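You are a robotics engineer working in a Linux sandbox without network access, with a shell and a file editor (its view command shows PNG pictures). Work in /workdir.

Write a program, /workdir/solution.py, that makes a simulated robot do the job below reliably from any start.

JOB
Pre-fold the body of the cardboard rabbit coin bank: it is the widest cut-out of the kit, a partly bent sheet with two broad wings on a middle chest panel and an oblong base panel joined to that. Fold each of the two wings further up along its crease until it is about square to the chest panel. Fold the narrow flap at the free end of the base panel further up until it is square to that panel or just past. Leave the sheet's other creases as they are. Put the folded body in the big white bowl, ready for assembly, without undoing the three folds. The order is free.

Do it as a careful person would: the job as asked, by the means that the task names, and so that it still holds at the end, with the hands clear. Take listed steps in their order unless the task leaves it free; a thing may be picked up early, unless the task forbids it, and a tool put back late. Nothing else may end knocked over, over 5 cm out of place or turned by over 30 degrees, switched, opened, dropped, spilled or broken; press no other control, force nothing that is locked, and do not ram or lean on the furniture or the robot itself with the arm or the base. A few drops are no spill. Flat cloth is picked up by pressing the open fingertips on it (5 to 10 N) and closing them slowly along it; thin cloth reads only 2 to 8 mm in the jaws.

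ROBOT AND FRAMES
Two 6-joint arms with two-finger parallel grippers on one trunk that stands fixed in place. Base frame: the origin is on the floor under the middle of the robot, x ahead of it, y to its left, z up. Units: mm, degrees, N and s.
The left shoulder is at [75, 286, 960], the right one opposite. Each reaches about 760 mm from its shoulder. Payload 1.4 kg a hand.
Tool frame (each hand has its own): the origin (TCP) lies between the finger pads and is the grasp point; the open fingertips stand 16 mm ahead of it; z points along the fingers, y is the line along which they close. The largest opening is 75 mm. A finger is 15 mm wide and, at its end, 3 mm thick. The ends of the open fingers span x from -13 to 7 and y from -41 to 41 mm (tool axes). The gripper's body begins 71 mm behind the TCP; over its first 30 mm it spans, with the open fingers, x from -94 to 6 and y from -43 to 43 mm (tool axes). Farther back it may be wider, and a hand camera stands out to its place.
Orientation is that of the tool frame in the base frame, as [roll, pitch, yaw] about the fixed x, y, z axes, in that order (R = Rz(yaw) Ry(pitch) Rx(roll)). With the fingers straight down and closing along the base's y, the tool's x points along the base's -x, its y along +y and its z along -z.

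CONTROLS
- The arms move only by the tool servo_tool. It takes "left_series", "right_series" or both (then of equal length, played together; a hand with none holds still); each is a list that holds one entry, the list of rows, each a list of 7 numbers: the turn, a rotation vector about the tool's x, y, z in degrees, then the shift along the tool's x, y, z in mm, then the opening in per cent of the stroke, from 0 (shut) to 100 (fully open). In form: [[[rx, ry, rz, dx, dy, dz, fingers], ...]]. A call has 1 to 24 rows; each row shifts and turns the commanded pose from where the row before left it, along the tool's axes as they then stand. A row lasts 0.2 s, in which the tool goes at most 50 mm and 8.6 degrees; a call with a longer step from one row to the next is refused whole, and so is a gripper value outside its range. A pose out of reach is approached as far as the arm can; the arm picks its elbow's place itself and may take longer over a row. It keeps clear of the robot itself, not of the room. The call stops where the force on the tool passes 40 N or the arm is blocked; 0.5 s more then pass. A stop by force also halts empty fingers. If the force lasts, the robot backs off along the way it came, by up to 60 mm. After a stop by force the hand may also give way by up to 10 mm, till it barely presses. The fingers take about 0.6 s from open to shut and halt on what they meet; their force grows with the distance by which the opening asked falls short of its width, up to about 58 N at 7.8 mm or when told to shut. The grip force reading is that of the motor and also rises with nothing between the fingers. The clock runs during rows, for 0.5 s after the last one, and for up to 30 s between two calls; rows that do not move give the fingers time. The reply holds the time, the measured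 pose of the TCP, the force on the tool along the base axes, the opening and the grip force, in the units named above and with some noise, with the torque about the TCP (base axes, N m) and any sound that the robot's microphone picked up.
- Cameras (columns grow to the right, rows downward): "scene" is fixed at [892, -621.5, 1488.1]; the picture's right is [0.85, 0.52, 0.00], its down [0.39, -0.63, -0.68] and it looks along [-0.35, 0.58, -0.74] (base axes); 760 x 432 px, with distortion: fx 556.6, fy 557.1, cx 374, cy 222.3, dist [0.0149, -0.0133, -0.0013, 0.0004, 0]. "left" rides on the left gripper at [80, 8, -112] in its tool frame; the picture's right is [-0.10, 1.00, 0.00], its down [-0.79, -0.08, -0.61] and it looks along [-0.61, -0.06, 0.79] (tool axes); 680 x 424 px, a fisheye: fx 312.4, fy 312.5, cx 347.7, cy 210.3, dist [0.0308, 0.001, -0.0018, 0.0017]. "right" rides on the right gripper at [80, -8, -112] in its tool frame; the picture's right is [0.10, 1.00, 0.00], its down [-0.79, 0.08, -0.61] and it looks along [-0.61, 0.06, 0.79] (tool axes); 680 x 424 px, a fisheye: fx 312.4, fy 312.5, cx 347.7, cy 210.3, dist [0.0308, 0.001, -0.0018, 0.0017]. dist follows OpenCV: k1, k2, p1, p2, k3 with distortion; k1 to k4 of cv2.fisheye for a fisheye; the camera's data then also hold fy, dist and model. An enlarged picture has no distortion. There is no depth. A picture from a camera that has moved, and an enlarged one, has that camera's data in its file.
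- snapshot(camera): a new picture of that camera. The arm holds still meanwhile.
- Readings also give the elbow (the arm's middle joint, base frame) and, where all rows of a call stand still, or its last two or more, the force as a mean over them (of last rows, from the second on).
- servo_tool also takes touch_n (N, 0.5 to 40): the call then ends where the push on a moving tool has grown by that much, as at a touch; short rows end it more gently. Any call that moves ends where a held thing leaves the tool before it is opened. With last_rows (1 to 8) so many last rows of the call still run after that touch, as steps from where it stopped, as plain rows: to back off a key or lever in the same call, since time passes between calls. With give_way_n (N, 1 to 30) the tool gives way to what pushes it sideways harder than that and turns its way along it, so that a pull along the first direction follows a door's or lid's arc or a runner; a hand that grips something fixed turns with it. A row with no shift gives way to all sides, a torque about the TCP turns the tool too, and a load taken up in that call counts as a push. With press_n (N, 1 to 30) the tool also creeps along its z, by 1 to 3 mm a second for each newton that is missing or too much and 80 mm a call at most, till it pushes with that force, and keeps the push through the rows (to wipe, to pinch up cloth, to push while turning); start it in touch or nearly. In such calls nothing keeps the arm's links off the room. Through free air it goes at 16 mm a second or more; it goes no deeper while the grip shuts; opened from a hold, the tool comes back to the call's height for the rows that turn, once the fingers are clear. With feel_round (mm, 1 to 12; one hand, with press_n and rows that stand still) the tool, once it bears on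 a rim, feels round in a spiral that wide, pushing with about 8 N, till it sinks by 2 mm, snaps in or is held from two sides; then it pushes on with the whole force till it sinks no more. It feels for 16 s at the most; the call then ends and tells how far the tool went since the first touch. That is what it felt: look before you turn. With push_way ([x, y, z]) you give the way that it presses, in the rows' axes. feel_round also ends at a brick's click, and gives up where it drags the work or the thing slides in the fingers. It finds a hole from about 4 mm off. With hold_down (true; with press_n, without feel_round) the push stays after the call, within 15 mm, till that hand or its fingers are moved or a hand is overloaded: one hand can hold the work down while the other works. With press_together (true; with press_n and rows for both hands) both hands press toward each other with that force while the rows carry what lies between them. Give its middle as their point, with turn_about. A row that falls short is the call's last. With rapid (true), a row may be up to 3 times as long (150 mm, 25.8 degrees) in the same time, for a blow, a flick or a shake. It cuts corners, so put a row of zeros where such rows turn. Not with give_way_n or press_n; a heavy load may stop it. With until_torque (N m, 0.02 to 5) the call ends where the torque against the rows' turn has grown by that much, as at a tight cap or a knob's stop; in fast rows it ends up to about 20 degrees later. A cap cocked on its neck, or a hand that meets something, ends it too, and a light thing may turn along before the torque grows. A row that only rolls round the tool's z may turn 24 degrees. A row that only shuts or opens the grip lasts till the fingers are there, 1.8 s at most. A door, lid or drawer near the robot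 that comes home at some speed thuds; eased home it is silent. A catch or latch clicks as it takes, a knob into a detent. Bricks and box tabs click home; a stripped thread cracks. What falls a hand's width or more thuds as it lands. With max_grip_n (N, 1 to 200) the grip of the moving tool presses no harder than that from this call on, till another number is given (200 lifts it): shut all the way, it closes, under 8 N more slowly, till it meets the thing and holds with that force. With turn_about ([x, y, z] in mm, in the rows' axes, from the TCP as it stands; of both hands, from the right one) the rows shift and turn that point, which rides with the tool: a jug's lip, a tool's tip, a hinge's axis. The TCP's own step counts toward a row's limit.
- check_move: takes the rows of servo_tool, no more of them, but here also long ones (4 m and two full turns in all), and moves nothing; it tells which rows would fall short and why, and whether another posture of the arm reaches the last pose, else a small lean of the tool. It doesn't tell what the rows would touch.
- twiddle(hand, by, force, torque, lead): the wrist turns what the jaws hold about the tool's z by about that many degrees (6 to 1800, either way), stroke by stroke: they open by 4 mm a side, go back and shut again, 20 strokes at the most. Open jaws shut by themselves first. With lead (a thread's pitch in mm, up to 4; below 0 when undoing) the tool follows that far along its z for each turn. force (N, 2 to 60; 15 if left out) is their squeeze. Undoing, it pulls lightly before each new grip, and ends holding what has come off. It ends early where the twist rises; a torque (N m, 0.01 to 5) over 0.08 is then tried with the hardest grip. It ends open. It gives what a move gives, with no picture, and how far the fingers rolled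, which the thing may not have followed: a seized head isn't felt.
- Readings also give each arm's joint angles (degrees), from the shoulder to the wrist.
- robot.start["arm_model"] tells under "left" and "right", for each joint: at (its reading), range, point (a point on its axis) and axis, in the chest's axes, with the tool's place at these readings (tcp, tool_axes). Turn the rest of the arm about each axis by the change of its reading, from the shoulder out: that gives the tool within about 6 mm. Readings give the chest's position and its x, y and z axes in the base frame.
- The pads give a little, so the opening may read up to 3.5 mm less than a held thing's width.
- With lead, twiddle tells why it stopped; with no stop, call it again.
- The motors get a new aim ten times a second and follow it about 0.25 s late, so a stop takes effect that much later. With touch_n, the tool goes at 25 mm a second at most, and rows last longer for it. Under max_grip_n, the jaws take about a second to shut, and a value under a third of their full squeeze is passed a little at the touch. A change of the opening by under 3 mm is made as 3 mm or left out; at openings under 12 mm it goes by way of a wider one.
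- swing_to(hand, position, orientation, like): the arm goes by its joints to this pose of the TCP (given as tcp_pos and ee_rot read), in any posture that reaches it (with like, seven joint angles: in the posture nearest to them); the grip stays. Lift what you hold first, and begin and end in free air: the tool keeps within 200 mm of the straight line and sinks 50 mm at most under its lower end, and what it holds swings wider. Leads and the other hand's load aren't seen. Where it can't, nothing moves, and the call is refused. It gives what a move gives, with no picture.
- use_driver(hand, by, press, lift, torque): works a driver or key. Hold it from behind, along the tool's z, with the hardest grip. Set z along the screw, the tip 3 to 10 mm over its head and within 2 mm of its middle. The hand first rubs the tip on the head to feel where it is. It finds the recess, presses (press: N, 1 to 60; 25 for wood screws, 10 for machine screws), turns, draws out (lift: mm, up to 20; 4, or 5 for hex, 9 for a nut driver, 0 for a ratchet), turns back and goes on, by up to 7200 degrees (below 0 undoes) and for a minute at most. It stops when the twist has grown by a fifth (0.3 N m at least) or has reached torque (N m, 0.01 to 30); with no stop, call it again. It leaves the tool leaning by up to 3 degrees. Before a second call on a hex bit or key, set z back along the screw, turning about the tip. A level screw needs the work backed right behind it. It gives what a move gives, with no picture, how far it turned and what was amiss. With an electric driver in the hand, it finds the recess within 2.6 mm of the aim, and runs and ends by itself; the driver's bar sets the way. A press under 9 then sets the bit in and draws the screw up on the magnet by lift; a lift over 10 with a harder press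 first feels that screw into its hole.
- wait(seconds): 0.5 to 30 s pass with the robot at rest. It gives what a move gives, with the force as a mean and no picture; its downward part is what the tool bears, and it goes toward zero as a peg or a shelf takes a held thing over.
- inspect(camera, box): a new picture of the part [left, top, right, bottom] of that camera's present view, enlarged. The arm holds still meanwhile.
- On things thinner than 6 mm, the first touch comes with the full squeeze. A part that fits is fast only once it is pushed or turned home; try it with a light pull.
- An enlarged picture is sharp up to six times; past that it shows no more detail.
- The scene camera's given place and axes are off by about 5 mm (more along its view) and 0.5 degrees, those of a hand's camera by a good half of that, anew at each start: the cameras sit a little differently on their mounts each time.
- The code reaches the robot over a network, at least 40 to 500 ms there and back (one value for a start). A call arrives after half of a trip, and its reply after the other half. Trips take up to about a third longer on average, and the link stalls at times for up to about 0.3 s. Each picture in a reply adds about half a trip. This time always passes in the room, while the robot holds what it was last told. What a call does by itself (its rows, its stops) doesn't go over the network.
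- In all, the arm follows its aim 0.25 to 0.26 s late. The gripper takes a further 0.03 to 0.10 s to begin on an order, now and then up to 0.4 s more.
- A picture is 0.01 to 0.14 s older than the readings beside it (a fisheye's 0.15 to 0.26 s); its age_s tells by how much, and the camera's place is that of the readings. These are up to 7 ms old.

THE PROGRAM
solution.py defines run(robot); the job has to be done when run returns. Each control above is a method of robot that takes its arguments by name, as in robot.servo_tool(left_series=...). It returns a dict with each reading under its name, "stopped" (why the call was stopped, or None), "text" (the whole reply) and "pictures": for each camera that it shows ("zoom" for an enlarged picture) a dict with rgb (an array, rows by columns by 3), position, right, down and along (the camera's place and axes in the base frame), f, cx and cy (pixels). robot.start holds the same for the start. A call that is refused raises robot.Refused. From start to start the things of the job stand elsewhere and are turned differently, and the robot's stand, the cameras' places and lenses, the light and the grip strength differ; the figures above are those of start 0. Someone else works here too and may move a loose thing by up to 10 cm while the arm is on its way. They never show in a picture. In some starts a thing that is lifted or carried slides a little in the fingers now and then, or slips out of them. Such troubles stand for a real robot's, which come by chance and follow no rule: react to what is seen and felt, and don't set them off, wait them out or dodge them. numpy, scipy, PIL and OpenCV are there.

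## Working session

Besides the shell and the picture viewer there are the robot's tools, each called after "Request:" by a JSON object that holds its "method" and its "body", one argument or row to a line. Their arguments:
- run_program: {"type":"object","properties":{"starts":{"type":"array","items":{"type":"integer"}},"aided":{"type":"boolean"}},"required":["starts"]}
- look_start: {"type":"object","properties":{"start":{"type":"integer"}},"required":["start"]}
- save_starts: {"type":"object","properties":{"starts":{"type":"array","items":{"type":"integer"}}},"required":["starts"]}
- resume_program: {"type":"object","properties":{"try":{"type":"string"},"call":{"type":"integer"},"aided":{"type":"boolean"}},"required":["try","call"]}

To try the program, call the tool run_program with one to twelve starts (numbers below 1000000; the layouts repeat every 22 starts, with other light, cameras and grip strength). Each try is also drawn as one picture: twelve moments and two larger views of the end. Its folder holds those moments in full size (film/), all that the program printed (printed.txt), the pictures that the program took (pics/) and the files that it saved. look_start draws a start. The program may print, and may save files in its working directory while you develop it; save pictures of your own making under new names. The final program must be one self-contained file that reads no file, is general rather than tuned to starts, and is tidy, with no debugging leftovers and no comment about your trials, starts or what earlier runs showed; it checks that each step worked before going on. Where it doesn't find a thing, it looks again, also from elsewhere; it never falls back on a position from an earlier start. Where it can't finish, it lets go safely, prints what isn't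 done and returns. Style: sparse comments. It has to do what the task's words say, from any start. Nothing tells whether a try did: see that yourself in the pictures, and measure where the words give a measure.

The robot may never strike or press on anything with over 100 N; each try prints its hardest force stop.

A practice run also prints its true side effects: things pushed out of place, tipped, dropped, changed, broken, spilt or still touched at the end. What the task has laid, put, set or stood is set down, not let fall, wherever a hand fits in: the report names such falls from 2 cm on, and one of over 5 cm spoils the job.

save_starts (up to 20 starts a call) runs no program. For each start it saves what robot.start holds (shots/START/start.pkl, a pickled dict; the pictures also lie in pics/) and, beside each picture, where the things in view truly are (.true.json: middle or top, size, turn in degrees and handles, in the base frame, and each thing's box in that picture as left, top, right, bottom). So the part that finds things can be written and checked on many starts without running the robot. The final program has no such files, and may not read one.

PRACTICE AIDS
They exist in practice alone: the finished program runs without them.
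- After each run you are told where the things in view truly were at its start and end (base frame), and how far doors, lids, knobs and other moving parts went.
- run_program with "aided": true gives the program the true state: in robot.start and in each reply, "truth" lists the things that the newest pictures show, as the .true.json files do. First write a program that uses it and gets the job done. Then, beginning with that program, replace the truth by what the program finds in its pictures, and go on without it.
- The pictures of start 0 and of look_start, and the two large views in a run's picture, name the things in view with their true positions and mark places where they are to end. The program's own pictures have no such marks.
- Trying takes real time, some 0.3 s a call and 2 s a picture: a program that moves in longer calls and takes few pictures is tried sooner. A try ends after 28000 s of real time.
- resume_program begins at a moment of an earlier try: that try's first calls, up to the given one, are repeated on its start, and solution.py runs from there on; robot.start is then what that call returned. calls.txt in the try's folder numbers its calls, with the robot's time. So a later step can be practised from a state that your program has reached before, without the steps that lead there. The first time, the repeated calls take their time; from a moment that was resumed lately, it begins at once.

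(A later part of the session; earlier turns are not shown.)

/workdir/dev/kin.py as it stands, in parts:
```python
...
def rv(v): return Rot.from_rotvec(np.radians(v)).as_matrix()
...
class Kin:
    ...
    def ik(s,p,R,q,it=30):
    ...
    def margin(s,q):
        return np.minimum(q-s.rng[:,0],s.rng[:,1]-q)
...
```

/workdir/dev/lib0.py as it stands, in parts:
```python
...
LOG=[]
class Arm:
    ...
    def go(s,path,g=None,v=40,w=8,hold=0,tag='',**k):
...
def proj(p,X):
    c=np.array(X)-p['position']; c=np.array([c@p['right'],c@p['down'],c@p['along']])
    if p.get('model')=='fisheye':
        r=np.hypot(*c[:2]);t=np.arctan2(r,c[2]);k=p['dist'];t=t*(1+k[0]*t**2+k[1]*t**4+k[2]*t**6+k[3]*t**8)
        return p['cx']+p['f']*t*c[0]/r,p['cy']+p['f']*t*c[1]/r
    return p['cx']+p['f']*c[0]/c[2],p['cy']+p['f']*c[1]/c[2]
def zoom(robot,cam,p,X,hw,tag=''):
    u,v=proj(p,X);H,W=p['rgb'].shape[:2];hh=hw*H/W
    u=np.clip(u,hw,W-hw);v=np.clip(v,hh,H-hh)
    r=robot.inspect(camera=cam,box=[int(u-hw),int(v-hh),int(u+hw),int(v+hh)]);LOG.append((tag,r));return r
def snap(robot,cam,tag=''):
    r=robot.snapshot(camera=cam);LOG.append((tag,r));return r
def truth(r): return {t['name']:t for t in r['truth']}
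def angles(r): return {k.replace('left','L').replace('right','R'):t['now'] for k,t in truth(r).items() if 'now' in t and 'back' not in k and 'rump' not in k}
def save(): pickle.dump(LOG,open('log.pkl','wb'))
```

View /workdir/pics/a.png

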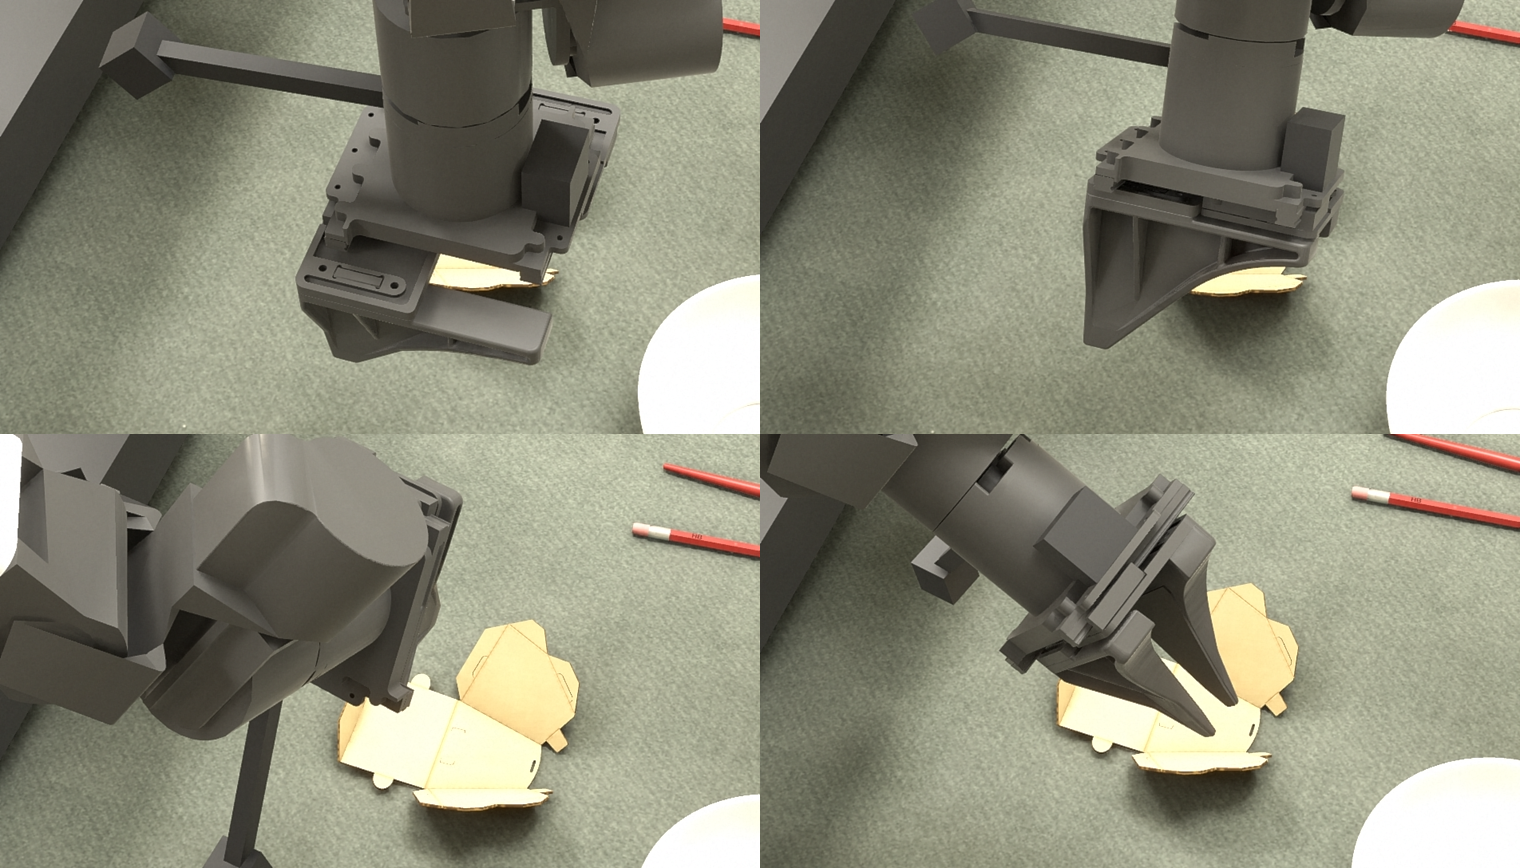

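View /workdir/pics/b.png

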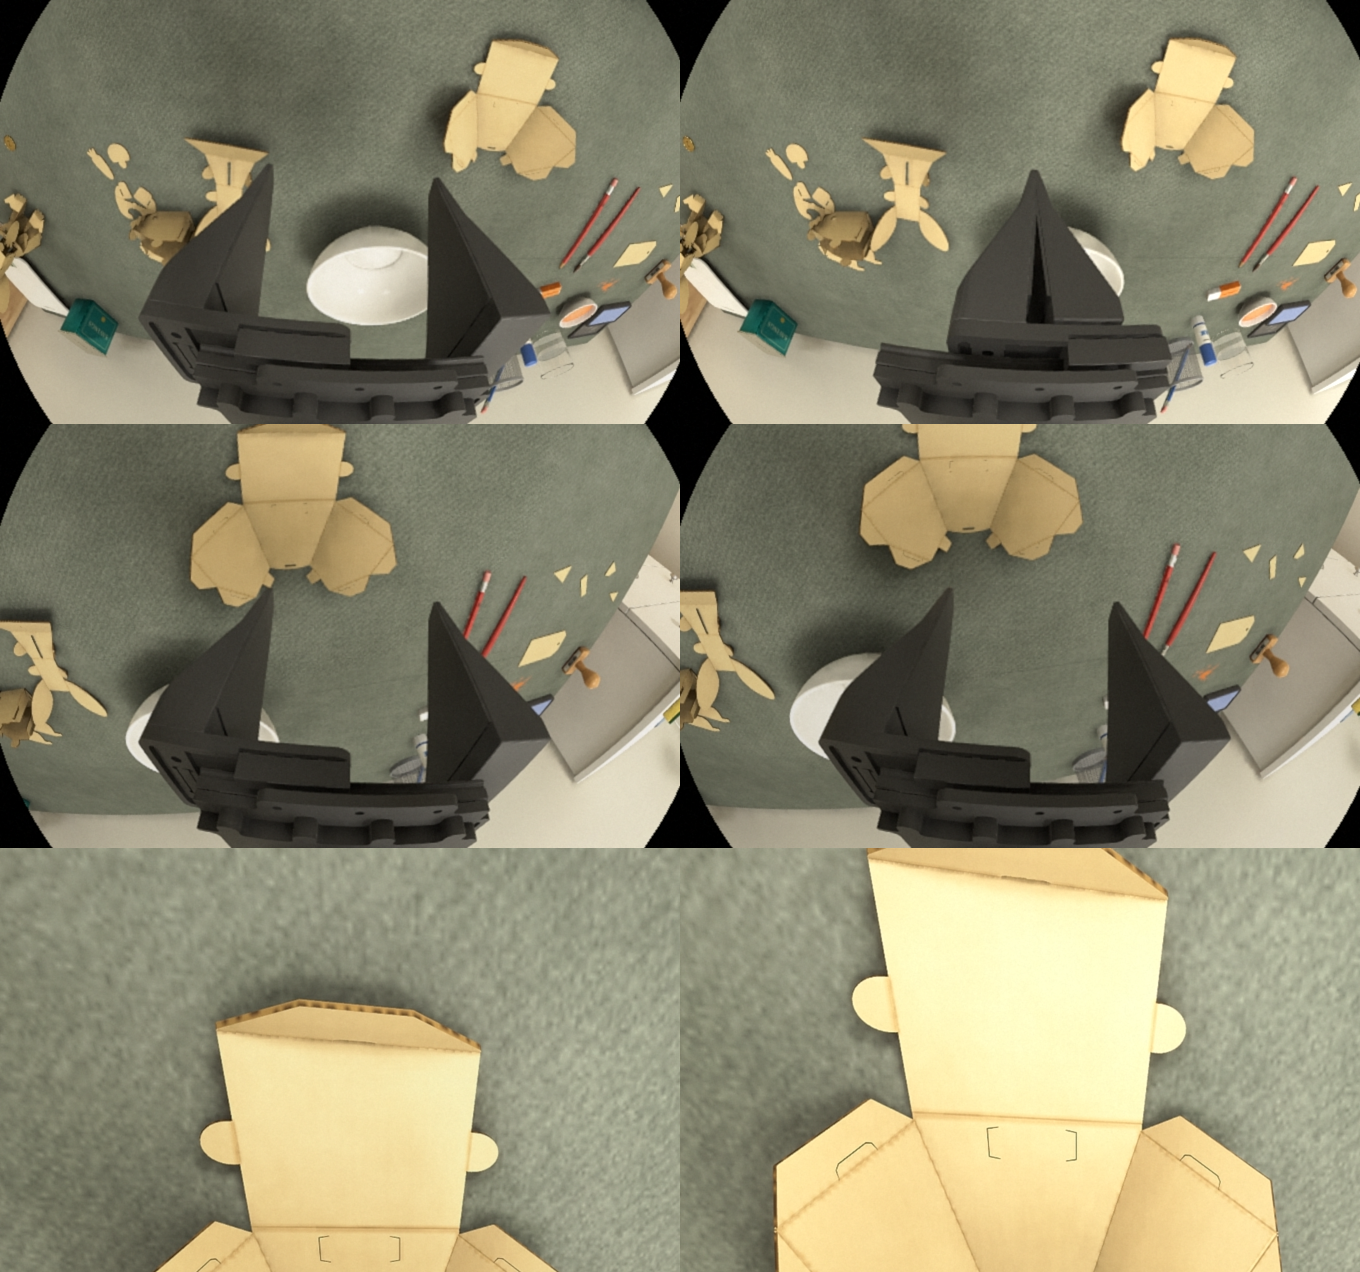

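```bash
cd /workdir/runs/004_start2; cat pics/030_right.json; echo; cat pics/031_zoom.json; echo; cat pics/033_right.json; echo;  cat pics/034_zoom.json; echo; python3 - <<'E'
import pickle,sys
sys.path.insert(0,'/workdir/dev')
from lib0 import *
L=pickle.load(open('log.pkl','rb'))
for t,r in L:
    if t=='over': print(proj(r['pictures']['right'],[378,0,761]))
    if t=='overz': print(r['text'], r['pictures']['zoom']['rgb'].shape,proj(r['pictures']['zoom'],[378,0,761]), r.keys())
E
```

```text
{"position": [315.1, -27.3, 984.5], "right": [-0.1043, 0.9631, 0.248], "down": [0.779, -0.0759, 0.6223], "along": [0.6183, 0.258, -0.7424], "f": 312.4, "cx": 347.7, "cy": 210.3, "fy": 312.5, "dist": [0.0308, 0.001, -0.0018, 0.0017], "model": "fisheye", "age_s": 0.224}
{"position": [315.1, -27.3, 984.4], "right": [-0.1042, 0.9631, 0.248], "down": [0.7789, -0.076, 0.6224], "along": [0.6184, 0.258, -0.7423], "f": 637.6, "cx": 485.0, "cy": 671.3, "age_s": 0.208}
{"position": [345.2, -27.1, 985.9], "right": [-0.1029, 0.9638, 0.2461], "down": [0.7784, -0.0761, 0.6232], "along": [0.6194, 0.2557, -0.7423], "f": 312.4, "cx": 347.7, "cy": 210.3, "fy": 312.5, "dist": [0.0308, 0.001, -0.0018, 0.0017], "model": "fisheye", "age_s": 0.226}
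{"position": [345.2, -27.1, 985.9], "right": [-0.1027, 0.9638, 0.2461], "down": [0.7782, -0.0763, 0.6234], "along": [0.6196, 0.2556, -0.7422], "f": 638.1, "cx": 479.4, "cy": 673.6, "age_s": 0.22}
(np.float64(298.1600799285254), np.float64(82.40130354614763))
2.04 times; it has an f, cx and cy of its own (680, 680, 3) (np.float64(377.6203790913733), np.float64(393.9260926328859)) dict_keys(['stopped', 'text', '2.04 times; it has an f, cx and cy of its own', 'truth', 'pictures'])
(np.float64(300.35299600909667), np.float64(40.84703805687815))
2.04 times; it has an f, cx and cy of its own (680, 680, 3) (np.float64(372.27531227980035), np.float64(289.94084695804855)) dict_keys(['stopped', 'text', '2.04 times; it has an f, cx and cy of its own', 'truth', 'pictures'])
```

```bash
cd /workdir/dev; cat > feas.py <<'E'
from kin import *
np.set_printoptions(precision=0,suppress=True,linewidth=200)
s=pickle.load(open('../shots/0/start.pkl','rb'));k=Kin(s,'right')
Z=np.array([0,0,1.])
def tool(o,th,lean,flip):
    u=o*np.cos(np.radians(th))+Z*np.sin(np.radians(th)); a=np.cross(o,Z)*flip
    R=np.column_stack([a,np.cross(-u,a),-u])
    return u,R@rv([0,lean,0])
def test(S,yaw,name,lean,flip):
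    Y=rv([0,0,yaw])
    if name=='F': h=np.array([-50,0,3.]);o=np.array([-1.,0,0]);ths=[90,105,122];up=2
    else:
        sg=1 if name=='L' else -1
        h=np.array([14,sg*28.4,1]);o=np.array([.31,sg*.95,0]);ths=[45,70,95,115];up=20
    h=S+Y@h;o=Y@o;o/=np.linalg.norm(o)
    q=k.at.copy();m=99
    q=np.array([0,45,90,30,90,0.])
    for i,th in enumerate([ths[0]]+ths):
        u,R=tool(o,th,lean,flip)
        if i==0:
            q[5]=np.degrees(np.arctan2(-R[1,0],-R[0,0]))*-1
        p=h+u*up-R[:,2]*(16+(50 if i==0 else 0))
        q=k.ik(p,R,q)
        if q is None: return -99
        q=(q+180)%360-180
        mm=k.margin(q);mm[2]=(mm[2]-25)/2;m=min(m,mm.min())
    return m
for r in (330,370,410,450,490,540):
    print('r',r)
    for yaw in range(-180,180,30):
        S=np.array([60+r,-300,760.]);out=[]
        for name in 'FLR':
            leans=[0] if name=='F' else [0,15,-15,30,-30]
            b=max((test(S,yaw,name,l,f)-abs(l)*.1,l,f) for l in leans for f in(1,-1))
            out.append('%s %4.0f l%3d f%2d'%(name,*b))
            if name=='F':
                b=max((test(S,yaw,name,l,f),l,f) for l in (15,-15) for f in(1,-1));out.append('(%4.0f)'%b[0])
        print('  yaw %4d'%yaw,*out,sep='   ')
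E
python3 feas.py
```

```text
r 330
  yaw -180   F    4 l  0 f-1   (   7)   L   19 l  0 f 1   R   19 l  0 f-1
  yaw -150   F    9 l  0 f-1   (  16)   L    9 l-15 f 1   R   10 l 15 f-1
  yaw -120   F   16 l  0 f-1   (  17)   L   -5 l-30 f 1   R    3 l 30 f-1
  yaw  -90   F   22 l  0 f-1   (  17)   L  -99 l  0 f 1   R    3 l 30 f 1
  yaw  -60   F   19 l  0 f-1   (  12)   L  -99 l  0 f 1   R    9 l  0 f 1
  yaw  -30   F   14 l  0 f-1   (  10)   L   -6 l 30 f 1   R   23 l  0 f 1
  yaw    0   F   10 l  0 f 1   (  11)   L    9 l-15 f-1   R    9 l-15 f 1
  yaw   30   F   14 l  0 f 1   (  10)   L   23 l  0 f-1   R   -6 l 30 f-1
  yaw   60   F   19 l  0 f 1   (  12)   L    9 l  0 f-1   R  -99 l  0 f 1
  yaw   90   F   22 l  0 f 1   (  17)   L    3 l 30 f-1   R  -99 l  0 f 1
  yaw  120   F   16 l  0 f 1   (  17)   L    3 l 30 f 1   R   -5 l-30 f-1
  yaw  150   F    9 l  0 f 1   (  16)   L   10 l 15 f 1   R    9 l-15 f-1
r 370
  yaw -180   F    9 l  0 f-1   (  12)   L   25 l  0 f 1   R   25 l  0 f-1
  yaw -150   F   14 l  0 f-1   (  16)   L   13 l-15 f 1   R    8 l  0 f-1
  yaw -120   F   22 l  0 f-1   (  12)   L   -6 l 30 f-1   R   -1 l 30 f-1
  yaw  -90   F   29 l  0 f-1   (  18)   L  -99 l  0 f 1   R    3 l 15 f 1
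  yaw  -60   F   22 l  0 f-1   (  15)   L  -99 l  0 f 1   R   13 l  0 f 1
  yaw  -30   F   11 l  0 f-1   (  14)   L   -9 l 30 f 1   R   21 l  0 f 1
  yaw    0   F    9 l  0 f-1   (   9)   L    4 l-30 f-1   R    4 l-30 f 1
  yaw   30   F   11 l  0 f 1   (  14)   L   21 l  0 f-1   R   -9 l 30 f-1
  yaw   60   F   22 l  0 f 1   (  15)   L   13 l  0 f-1   R  -99 l  0 f 1
  yaw   90   F   29 l  0 f 1   (  18)   L    3 l 15 f-1   R  -99 l  0 f 1
  yaw  120   F   22 l  0 f 1   (  12)   L   -1 l 30 f 1   R   -6 l 30 f 1
  yaw  150   F   14 l  0 f 1   (  16)   L    8 l  0 f 1   R   13 l-15 f-1
r 410
  yaw -180   F   15 l  0 f-1   (  18)   L   20 l  0 f 1   R   20 l  0 f-1
  yaw -150   F   18 l  0 f-1   (  14)   L    9 l-30 f 1   R    7 l  0 f-1
  yaw -120   F   19 l  0 f-1   (  18)   L   -8 l 30 f-1   R   -3 l  0 f-1
  yaw  -90   F   23 l  0 f-1   (  24)   L  -99 l  0 f 1   R    0 l  0 f 1
  yaw  -60   F   13 l  0 f-1   (  21)   L  -99 l  0 f 1   R    7 l  0 f 1
  yaw  -30   F    0 l  0 f 1   (  12)   L  -99 l  0 f 1   R   22 l-15 f 1
  yaw    0   F   -0 l  0 f-1   (  -0)   L    9 l-30 f-1   R    9 l-30 f 1
  yaw   30   F    0 l  0 f-1   (  12)   L   22 l-15 f-1   R  -99 l  0 f 1
  yaw   60   F   13 l  0 f 1   (  21)   L    7 l  0 f-1   R  -99 l  0 f 1
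  yaw   90   F   23 l  0 f 1   (  24)   L    0 l  0 f-1   R  -99 l  0 f 1
  yaw  120   F   19 l  0 f 1   (  18)   L   -3 l  0 f 1   R   -8 l 30 f 1
  yaw  150   F   18 l  0 f 1   (  14)   L    7 l  0 f 1   R    9 l-30 f-1
r 450
  yaw -180   F   10 l  0 f 1   (  10)   L   23 l-15 f 1   R   23 l-15 f-1
  yaw -150   F    4 l  0 f 1   (  17)   L   14 l-30 f 1   R    5 l-15 f-1
  yaw -120   F    5 l  0 f-1   (  24)   L  -99 l  0 f 1   R   -1 l 30 f 1
  yaw  -90   F   12 l  0 f-1   (  30)   L  -99 l  0 f 1   R   -4 l 30 f-1
  yaw  -60   F   -9 l  0 f-1   (  20)   L  -99 l  0 f 1   R    9 l-15 f 1
  yaw  -30   F   -3 l  0 f 1   (   6)   L  -99 l  0 f 1   R   24 l-15 f 1
  yaw    0   F  -99 l  0 f 1   ( -99)   L   11 l-30 f-1   R   11 l-30 f 1
  yaw   30   F   -3 l  0 f-1   (   6)   L   24 l-15 f-1   R  -99 l  0 f 1
  yaw   60   F   -9 l  0 f 1   (  20)   L    9 l-15 f-1   R  -99 l  0 f 1
  yaw   90   F   12 l  0 f 1   (  30)   L   -4 l 30 f 1   R  -99 l  0 f 1
  yaw  120   F    5 l  0 f 1   (  24)   L   -1 l 30 f-1   R  -99 l  0 f 1
  yaw  150   F    4 l  0 f-1   (  17)   L    5 l-15 f 1   R   14 l-30 f-1
r 490
  yaw -180   F  -99 l  0 f 1   ( -99)   L   14 l-30 f 1   R   14 l-30 f-1
  yaw -150   F    4 l  0 f 1   (   9)   L   12 l-30 f 1   R   -0 l-30 f-1
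  yaw -120   F  -31 l  0 f 1   (  14)   L  -99 l  0 f 1   R  -99 l  0 f 1
  yaw  -90   F  -62 l  0 f 1   (  22)   L  -99 l  0 f 1   R   -7 l 30 f-1
  yaw  -60   F  -35 l  0 f 1   (   7)   L  -99 l  0 f 1   R    3 l-30 f 1
  yaw  -30   F  -99 l  0 f 1   (  -1)   L  -99 l  0 f 1   R   20 l-30 f 1
  yaw    0   F  -99 l  0 f 1   ( -99)   L   -8 l-30 f-1   R   -7 l-30 f 1
  yaw   30   F  -99 l  0 f 1   (  -1)   L   20 l-30 f-1   R  -99 l  0 f 1
  yaw   60   F  -35 l  0 f-1   (   7)   L    3 l-30 f-1   R  -99 l  0 f 1
  yaw   90   F  -62 l  0 f-1   (  22)   L   -7 l 30 f 1   R  -99 l  0 f 1
  yaw  120   F  -31 l  0 f-1   (  15)   L  -99 l  0 f 1   R  -99 l  0 f 1
  yaw  150   F    4 l  0 f-1   (   9)   L   -0 l-30 f 1   R   12 l-30 f-1
r 540
  yaw -180   F  -99 l  0 f 1   ( -99)   L   16 l-30 f 1   R   16 l-30 f-1
  yaw -150   F  -99 l  0 f 1   ( -99)   L  -50 l 30 f-1   R  -10 l 30 f 1
  yaw -120   F  -99 l  0 f 1   ( -23)   L  -99 l  0 f 1   R  -99 l  0 f 1
  yaw  -90   F  -62 l  0 f 1   (   7)   L  -99 l  0 f 1   R  -99 l  0 f 1
  yaw  -60   F  -99 l  0 f 1   ( -33)   L  -99 l  0 f 1   R  -19 l 30 f-1
  yaw  -30   F  -99 l  0 f 1   ( -99)   L  -99 l  0 f 1   R   18 l-30 f 1
  yaw    0   F  -99 l  0 f 1   ( -99)   L  -42 l 30 f 1   R  -42 l 30 f-1
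  yaw   30   F  -99 l  0 f 1   ( -99)   L   18 l-30 f-1   R  -99 l  0 f 1
  yaw   60   F  -99 l  0 f 1   ( -33)   L  -19 l 30 f 1   R  -99 l  0 f 1
  yaw   90   F  -62 l  0 f-1   (   7)   L  -99 l  0 f 1   R  -99 l  0 f 1
  yaw  120   F  -99 l  0 f 1   ( -23)   L  -99 l  0 f 1   R  -99 l  0 f 1
  yaw  150   F  -99 l  0 f 1   ( -99)   L  -10 l 30 f-1   R  -50 l 30 f 1
```

```bash
cd /workdir/dev; cat > e2.py <<'E'
Z=np.array([0,0,1.])
def tool(o,th,lean,flip):
    u=o*np.cos(np.radians(th))+Z*np.sin(np.radians(th)); a=np.cross(o,Z)*flip
    R=np.column_stack([a,np.cross(-u,a),-u])
    return u,R@rv([0,lean,0])
def run(robot):
    a=Arm(robot,'right');sc=robot.start['pictures']['scene'];LOG.append(('start',robot.start))
    c=np.array(truth(robot.start)['chest panel']['pivot'])
    h=c+[14,-28.4,0];o=np.array([.31,-.95,0]);o/=np.linalg.norm(o)
    def pose(th,back=0,lift=0):
        u,R=tool(o,th,-15,1);return h+u*20-R[:,2]*(16+back)+Z*lift,R
    p,R=pose(45,70)
    a.go([(p+[0,0,80],R),(p,R)],g=35,tag='pre')
    r=snap(robot,'right');zoom(robot,'right',r['pictures']['right'],c,150)
    a.go([pose(45)],v=15,tag='in')
    r=snap(robot,'right');zoom(robot,'right',r['pictures']['right'],c,150)
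    a.go([],g=0,hold=5,tag='shut')
    r=zoom(robot,'scene',sc,c+[0,0,20],80);print(angles(r))
    for top in (90,105,115):
        a.go([pose(t) for t in np.arange(top-15 if top>90 else 50,top+1,5)],tag='rot%d'%top)
        print(angles(a.last))
        r=zoom(robot,'scene',sc,c+[0,0,20],80);print(angles(r), truth(r)['chest panel']['pivot'])
        a.go([pose(t) for t in np.arange(top-5,top-21,-5)],tag='back')
        print(angles(a.last))
        a.go([],g=25,hold=4,tag='open')
        r=zoom(robot,'scene',sc,c+[0,0,20],80);print(angles(r))
        if top<115: a.go([],g=0,hold=5,tag='shut')
    a.go([pose(95,70)],v=15,tag='out')
    for i in range(2):
        r=robot.wait(seconds=20);print(angles(r))
    r=zoom(robot,'scene',sc,c+[0,0,20],80);print(angles(r))
    save()
E
cat lib0.py e2.py > ../solution.py; cat > mont.py <<'E'
import sys,glob
from PIL import Image,ImageDraw
def mont(fs,out,cols=3,w=500):
    ims=[Image.open(f).convert('RGB') for f in fs]
    ims=[i.resize((w,int(i.height*w/i.width))) for i in ims]
    rows=[ims[i:i+cols] for i in range(0,len(ims),cols)]
    H=sum(max(i.height for i in r) for r in rows);im=Image.new('RGB',(w*cols,H));y=0;d=ImageDraw.Draw(im);n=0
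    for r in rows:
        for j,i in enumerate(r): im.paste(i,(j*w,y));d.text((j*w+3,y+3),fs[n].split('/')[-1],fill='red');n+=1
        y+=max(i.height for i in r)
    im.save(out)
if __name__=='__main__':
    fs=[f for p in sys.argv[3:] for f in sorted(glob.glob(p))]
    mont(fs,'/workdir/pics/a.png',int(sys.argv[1]),int(sys.argv[2]))
E
```

```text
(no output)
```

Request:
{"method": "run_program", "body": {
  "starts": [4],
  "aided": true
}}

```text
start 4: the program ran to its end; ended at 68 s after 29 calls; force stops 0; side effects: none; picture: runs/005_start4/film.png
truly, at the start (base frame, mm): base end flap middle [326.0, 0.0, 772.0], turned to 45.0 degrees (shut 0.0, open 98.0); left side panel middle [413.0, 39.0, 777.0], turned to 44.9 degrees (shut 0.0, open 82.0); right side panel middle [413.0, -39.0, 777.0], turned to 45.0 degrees (shut 0.0, open 82.0); cardboard body sheet middle [353.0, 0.0, 764.0], turned -90.0 degrees; sponge bowl middle [580.0, -100.0, 794.0], turned -90.0 degrees; left rear flap middle [412.0, 63.0, 799.0], turned to -0.0 degrees (shut 0.0, open 94.0); right rear flap middle [412.0, -63.0, 799.0], turned to 2.0 degrees (shut 0.0, open 94.0); left floor flap middle [384.0, 51.0, 780.0], turned to 3.0 degrees (shut 0.0, open 109.0); right floor flap middle [384.0, -52.0, 780.0], turned to 2.0 degrees (shut 0.0, open 109.0); left top flap middle [437.0, 45.0, 790.0], turned to -0.0 degrees (shut 0.0, open 85.0); right base tab middle [355.0, -37.0, 764.0], turned to 5.0 degrees (shut 0.0, open 109.0); right top flap middle [437.0, -45.0, 790.0], turned to -0.0 degrees (shut 0.0, open 85.0); rump panel middle [450.0, -255.0, 769.0], turned to 33.0 degrees (shut 0.0, open 29.0); chest panel middle [403.0, 0.0, 761.0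], turned to 7.9 degrees (shut 0.0, open 99.0); left neck tab middle [441.0, 18.0, 766.0], turned to -0.0 degrees (shut 0.0, open 75.0); left back tab middle [487.0, -239.0, 765.0], turned to 62.0 degrees (shut 0.0, open 85.0)
truly, at the end (base frame, mm): base end flap middle [327.0, -4.0, 769.0], turned to 45.0 degrees (shut 0.0, open 98.0); left side panel middle [411.0, 43.0, 776.0], turned to 42.0 degrees (shut 0.0, open 82.0); right side panel middle [410.0, -21.0, 784.0], turned to 91.4 degrees (shut 0.0, open 82.0); cardboard body sheet middle [354.0, -2.0, 763.0], turned -86.0 degrees; sponge bowl middle [580.0, -100.0, 794.0], turned -90.0 degrees; right rear flap middle [403.0, -23.0, 815.0], turned to 1.8 degrees (shut 0.0, open 94.0); right floor flap middle [381.0, -31.0, 788.0], turned to 13.8 degrees (shut 0.0, open 109.0); right top flap middle [430.0, -12.0, 802.0], turned to 0.0 degrees (shut 0.0, open 85.0); right base tab middle [359.0, -39.0, 763.0], turned to 5.0 degrees (shut 0.0, open 109.0); chest panel middle [403.0, 2.0, 761.0], turned to 5.4 degrees (shut 0.0, open 99.0); left slit lip middle [385.0, 12.0, 761.0], turned to 0.0 degrees (shut 0.0, open 92.0); right neck tab middle [441.0, -9.0, 768.0], turned to 0.0 degrees (shut 0.0, open 75.0); left floor flap middle [382.0, 53.0, 779.0], turned to 3.4 degrees (shut 0.0, open 109.0); left base tab middle [353.0, 35.0, 763.0], turned to -0.0 degrees (shut 0.0, open 109.0); left rear flap middle [408.0, 67.0, 797.0], turned to -0.0 degrees (shut 0.0, open 94.0); left top flap middle [435.0, 51.0, 788.0], turned to -0.0 degrees (shut 0.0, open 85.0)
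truly, parts that move: base end flap turns from 0 (shut) to 98 (open) degrees: 45 at the start, 45 to 45 on the way, 45 at the end; left side panel turns from 0 (shut) to 82 (open) degrees: 44.9 at the start, 41.8 to 44.9 on the way, 42 at the end; right side panel turns from 0 (shut) to 82 (open) degrees: 45 at the start, 45 to 109.3 on the way, 91.4 at the end; left rear flap turns from 0 (shut) to 94 (open) degrees: -0 at the start, -0 to -0 on the way, -0 at the end; right rear flap turns from 0 (shut) to 94 (open) degrees: 2 at the start, 1.5 to 2 on the way, 1.8 at the end; left floor flap turns from 0 (shut) to 109 (open) degrees: 3 at the start, 3 to 3.5 on the way, 3.4 at the end; right floor flap turns from 0 (shut) to 109 (open) degrees: 2 at the start, 2 to 13.8 on the way, 13.8 at the end; left top flap turns from 0 (shut) to 85 (open) degrees: -0 at the start, -0 to -0 on the way, -0 at the end
0, 75.2, 51.8, 116.9, 27.0]
{'base end flap': 45.0, 'L side panel': 42.0, 'R side panel': 109.3, 'R floor flap': 7.2, 'R rear flap': 1.8, 'R top flap': -0.0, 'chest panel': 5.1, 'R base tab': 5.0, 'R neck tab': 0.0, 'L base tab': -0.0, 'L floor flap': 3.5, 'L neck tab': -0.0, 'L top flap': -0.0, 'L rear flap': -0.0}
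{'base end flap': 45.0, 'L side panel': 42.0, 'R side panel': 109.3, 'R floor flap': 7.4, 'R rear flap': 1.8, 'R top flap': -0.0, 'chest panel': 5.1, 'R base tab': 5.0, 'R neck tab': 0.0, 'L base tab': -0.0, 'L floor flap': 3.5, 'L neck tab': -0.0, 'L top flap': -0.0, 'L rear flap': -0.0} [381.0, -4.0, 764.0]
back t 23.6 p [389.9 -25.6 801. ] err [2.8 1.1 4.7] [ 1.3 -0.3 -0.2] F [5.2, 5.3, 1.1] w 0.7 55.3 q [41.3, 40.2, 0.0, 91.1, 35.5, 99.6, 21.8]
{'base end flap': 45.0, 'L side panel': 42.2, 'R side panel': 95.9, 'R floor flap': 9.3, 'R rear flap': 1.8, 'R top flap': 0.0, 'chest panel': 5.2, 'R base tab': 5.0, 'R neck tab': 0.0, 'L neck tab': -0.0, 'L base tab': -0.0, 'L floor flap': 3.4, 'L top flap': -0.0, 'L rear flap': -0.0}
open t 25.1 p [389.8 -25.9 800.6] err [2.7 0.8 4.3] [ 1.3 -0.3 -0.2] F [0.5, 1.1, 2.0] w 18.7 0.1 q [41.3, 40.2, 0.0, 91.2, 35.4, 99.6, 21.8]
{'base end flap': 45.0, 'L side panel': 42.0, 'R side panel': 91.4, 'R floor flap': 13.8, 'R rear flap': 1.8, 'R top flap': 0.0, 'R base tab': 5.0, 'chest panel': 5.4, 'R neck tab': 0.0, 'L neck tab': -0.0, 'L base tab': -0.0, 'L floor flap': 3.4, 'L top flap': -0.0, 'L rear flap': -0.0}
out t 26.8 p [368.9 -32.1 856.3] err [ 0.8 -5.3 -7.4] [0.6 1.  0. ] F [-0.6, -0.1, -2.3] w 18.7 0.0 q [42.4, 32.6, 0.0, 90.2, 45.7, 99.4, 22.8]
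{'base end flap': 45.0, 'L side panel': 42.0, 'R side panel': 91.4, 'R rear flap': 1.8, 'R floor flap': 13.8, 'R top flap': 0.0, 'R base tab': 5.0, 'chest panel': 5.4, 'R neck tab': 0.0, 'L floor flap': 3.4, 'L base tab': -0.0, 'L rear flap': -0.0, 'L top flap': -0.0, 'L neck tab': -0.0}
{'base end flap': 45.0, 'L side panel': 42.0, 'R side panel': 91.4, 'R rear flap': 1.8, 'R floor flap': 13.8, 'R top flap': 0.0, 'R base tab': 5.0, 'chest panel': 5.4, 'R neck tab': 0.0, 'L floor flap': 3.4, 'L base tab': -0.0, 'L rear flap': -0.0, 'L top flap': -0.0, 'L neck tab': -0.0}
{'base end flap': 45.0, 'L side panel': 42.0, 'R side panel': 91.4, 'R rear flap': 1.8, 'R floor flap': 13.8, 'R top flap': 0.0, 'R base tab': 5.0, 'chest panel': 5.4, 'L slit lip': 0.0, 'R neck tab': 0.0, 'L floor flap': 3.4, 'L base tab': -0.0, 'L rear flap': -0.0, 'L top flap': -0.0}
```

```bash
cd /workdir/runs/005_start4; sed -e "s/'base end flap'/F/; s/ side panel//g; s/ flap//g; s/ tab//g; s/ panel//g; s/'//g" printed.txt | cut -c1-170 | head -24; python3 /workdir/dev/mont.py 3 510 'pics/*zoom.png'
```

```text
pre t 2.2 p [ 396.5 -103.9  837. ] err [3.1 0.7 3.1] [-0.4 -0.7  0.1] F [1.5, -0.3, 2.1] w 26.4 0.1 q [12.3, 32.1, 0.0, 109.0, 23.1, 45.6, 6.6]
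in t 4.0 p [394.1 -55.8 788.4] err [-1.7 -2.3  2.3] [0.1 0.1 0.2] F [-3.8, -1.6, 2.5] w 26.4 0.0 q [19.0, 40.5, 0.0, 109.4, 8.6, 47.1, 15.5]
shut t 5.9 p [396.1 -51.9 791.9] err [0.3 1.6 5.8] [1.4 0.1 0.4] F [-0.8, -1.2, 2.4] w 0.7 54.9 q [19.1, 40.8, 0.0, 108.7, 8.5, 45.9, 15.9]
{F: 45.0, L: 43.0, R: 45.0, R floor: 4.4, R rear: 1.5, R top: -0.0, R base: 5.0, R slit lip: -0.0, R neck: -0.0, chest: 6.0, L slit lip: -0.0, L neck: -0.0, L base: -0.0,
rot90 t 8.5 p [389.5 -26.8 800.6] err [1.4 2.9 4.1] [ 1.2 -0.1  0.1] F [-5.3, -5.7, 1.3] w 0.7 54.7 q [39.4, 38.7, 0.0, 94.0, 32.4, 94.6, 20.7]
{F: 45.0, L: 43.1, R: 90.4, R floor: 4.3, R rear: 1.7, R top: -0.0, R slit lip: 0.5, R base: 5.0, chest: 6.1, L slit lip: 0.0, R neck: -0.0, L neck: -0.0, L base: -0.0, L
{F: 45.0, L: 43.1, R: 90.4, R floor: 4.3, R rear: 1.7, R top: -0.0, R base: 5.0, chest: 6.1, R neck: -0.0, L neck: -0.0, L base: -0.0, L floor: 3.2, L top: -0.0, L rear: 
back t 9.9 p [394.4 -38.  799.8] err [2.6 3.2 5.5] [ 0.6 -0.  -0.2] F [3.4, 1.7, 3.7] w 0.7 54.8 q [30.2, 35.8, 0.0, 102.7, 21.6, 74.0, 17.8]
{F: 45.0, L: 43.2, R: 72.1, R floor: 8.0, R rear: 1.7, R top: -0.0, R base: 5.0, chest: 6.2, R neck: -0.0, L neck: -0.0, L base: -0.0, L floor: 3.3, L top: -0.0, L rear: 
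open t 11.9 p [394.6 -38.2 800.1] err [2.8 3.  5.8] [ 0.6 -0.  -0.2] F [0.2, -0.2, 0.3] w 18.7 0.1 q [30.1, 35.7, 0.0, 102.7, 21.7, 74.0, 17.8]
{F: 45.0, L: 43.3, R: 69.6, R floor: 9.8, R rear: 1.8, R top: -0.0, R base: 5.0, chest: 6.2, R neck: -0.0, L neck: -0.0, L base: -0.0, L floor: 3.3, L top: -0.0, L rear: 
shut t 13.8 p [394.7 -37.8 800.4] err [2.9 3.4 6.1] [ 0.7  0.  -0.2] F [-0.5, -0.3, -0.5] w 0.7 54.8 q [30.1, 35.7, 0.0, 102.6, 21.7, 73.8, 17.8]
rot105 t 15.7 p [386.3 -16.4 802.1] err [1.1 4.6 6.9] [ 1.6 -0.5  0.1] F [-0.6, -0.2, 2.3] w 0.7 55.2 q [45.9, 44.9, 0.0, 83.3, 43.4, 109.2, 24.6]
{F: 45.0, L: 43.5, R: 102.1, R floor: 7.2, R rear: 1.8, R top: -0.0, chest: 6.3, R base: 5.0, R neck: -0.0, L neck: -0.0, L base: -0.0, L floor: 3.3, L top: -0.0, L rear:
{F: 45.0, L: 43.5, R: 102.1, R floor: 7.4, R rear: 1.8, R top: -0.0, chest: 6.3, R base: 5.0, R neck: -0.0, L neck: -0.0, L base: -0.0, L floor: 3.3, L top: -0.0, L rear:
back t 17.1 p [392.3 -29.1 801.5] err [3.3 3.5 5.2] [ 0.4 -0.6 -0.1] F [2.5, 3.3, 2.0] w 0.7 55.1 q [37.4, 37.6, 0.0, 96.0, 30.0, 90.4, 20.0]
{F: 45.0, L: 43.5, R: 87.1, R floor: 9.1, R rear: 1.7, R top: -0.0, R base: 5.0, chest: 6.4, R neck: -0.0, L neck: -0.0, L base: -0.0, L floor: 3.3, L top: -0.0, L rear: 
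open t 18.7 p [392.1 -29.4 801.1] err [3.1 3.2 4.8] [ 0.3 -0.6 -0.1] F [2.5, 1.7, 0.3] w 18.7 0.1 q [37.4, 37.6, 0.0, 96.1, 29.9, 90.5, 20.0]
{F: 45.0, L: 43.2, R: 84.4, R floor: 12.0, R rear: 1.7, R top: -0.0, R base: 5.0, chest: 5.8, R neck: -0.0, L neck: -0.0, L base: -0.0, L floor: 3.3, L top: -0.0, L rear:
shut t 20.5 p [392.3 -29.3 801.1] err [3.3 3.3 4.8] [ 0.6 -0.4 -0.1] F [0.6, 1.1, 2.1] w 0.7 54.8 q [37.2, 37.6, 0.0, 96.1, 29.8, 90.1, 20.0]
rot115 t 22.1 p [384.5 -14.2 801. ] err [1.1 1.2 7.9] [2.4 0.5 0.5] F [-3.3, -6.2, 2.1] w 0.7 54.9 q [49.0, 50.5, 0.0, 75.2, 51.8, 116.9, 27.0]
{F: 45.0, L: 42.0, R: 109.3, R floor: 7.2, R rear: 1.8, R top: -0.0, chest: 5.1, R base: 5.0, R neck: 0.0, L base: -0.0, L floor: 3.5, L neck: -0.0, L top: -0.0, L rear: 
{F: 45.0, L: 42.0, R: 109.3, R floor: 7.4, R rear: 1.8, R top: -0.0, chest: 5.1, R base: 5.0, R neck: 0.0, L base: -0.0, L floor: 3.5, L neck: -0.0, L top: -0.0, L rear: 
back t 23.6 p [389.9 -25.6 801. ] err [2.8 1.1 4.7] [ 1.3 -0.3 -0.2] F [5.2, 5.3, 1.1] w 0.7 55.3 q [41.3, 40.2, 0.0, 91.1, 35.5, 99.6, 21.8]
```

View /workdir/pics/a.png

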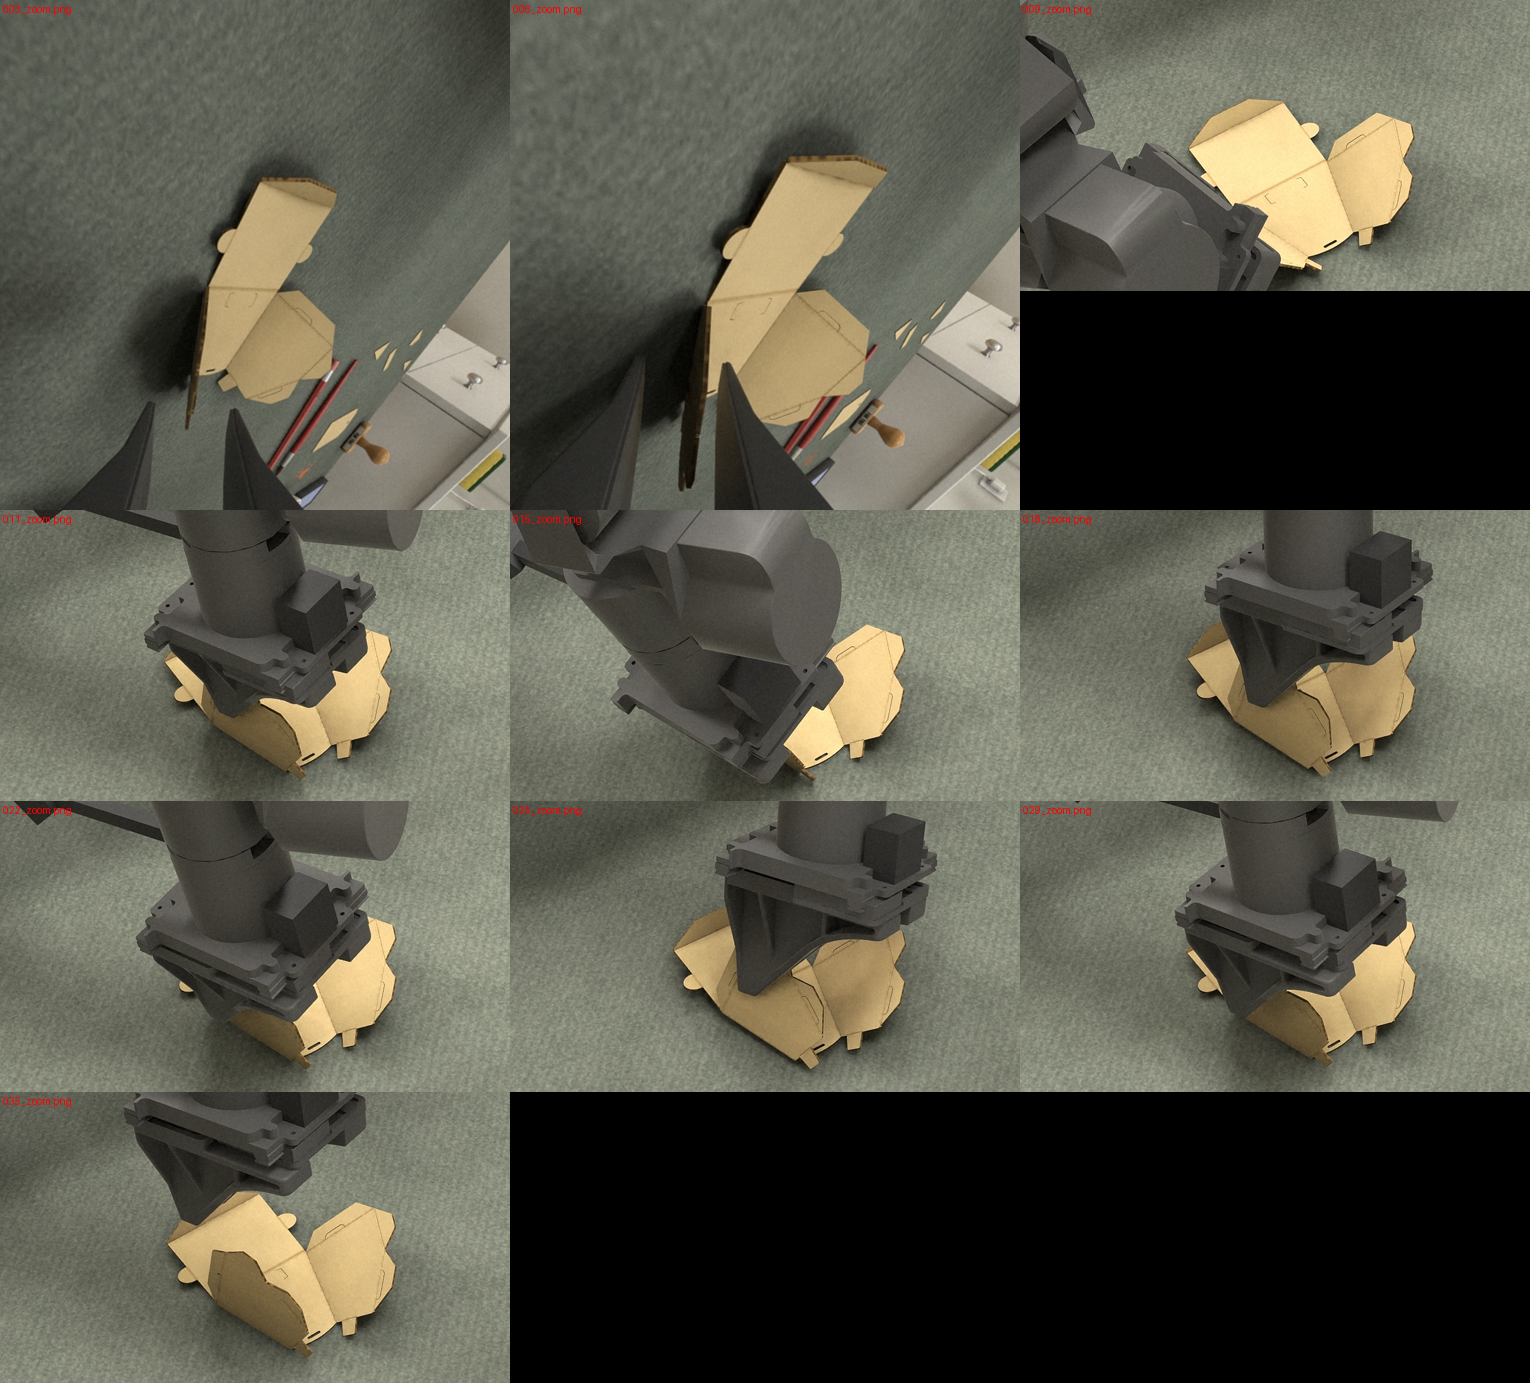

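```bash
cd /workdir; python3 - <<'E'
import cv2
im=cv2.imread('runs/003_start5/pics/001_zoom.png')
x0,y0,x1,y1=360,0,600,345;s=4
c=cv2.resize(im[y0:y1,x0:x1],None,fx=s,fy=s,interpolation=cv2.INTER_CUBIC)
for x in range(x0,x1,20):
    cv2.line(c,((x-x0)*s+2,0),((x-x0)*s+2,12),(0,0,255),1);cv2.putText(c,str(x),((x-x0)*s+4,24),0,.4,(0,0,255))
    for y in range(y0,y1,20): cv2.circle(c,((x-x0)*s+2,(y-y0)*s+2),1,(255,0,0),-1)
for y in range(y0,y1,20): cv2.putText(c,str(y),(2,(y-y0)*s+6),0,.4,(0,0,255))
cv2.imwrite('pics/a.png',c)
E
```

```text
(no output)
```

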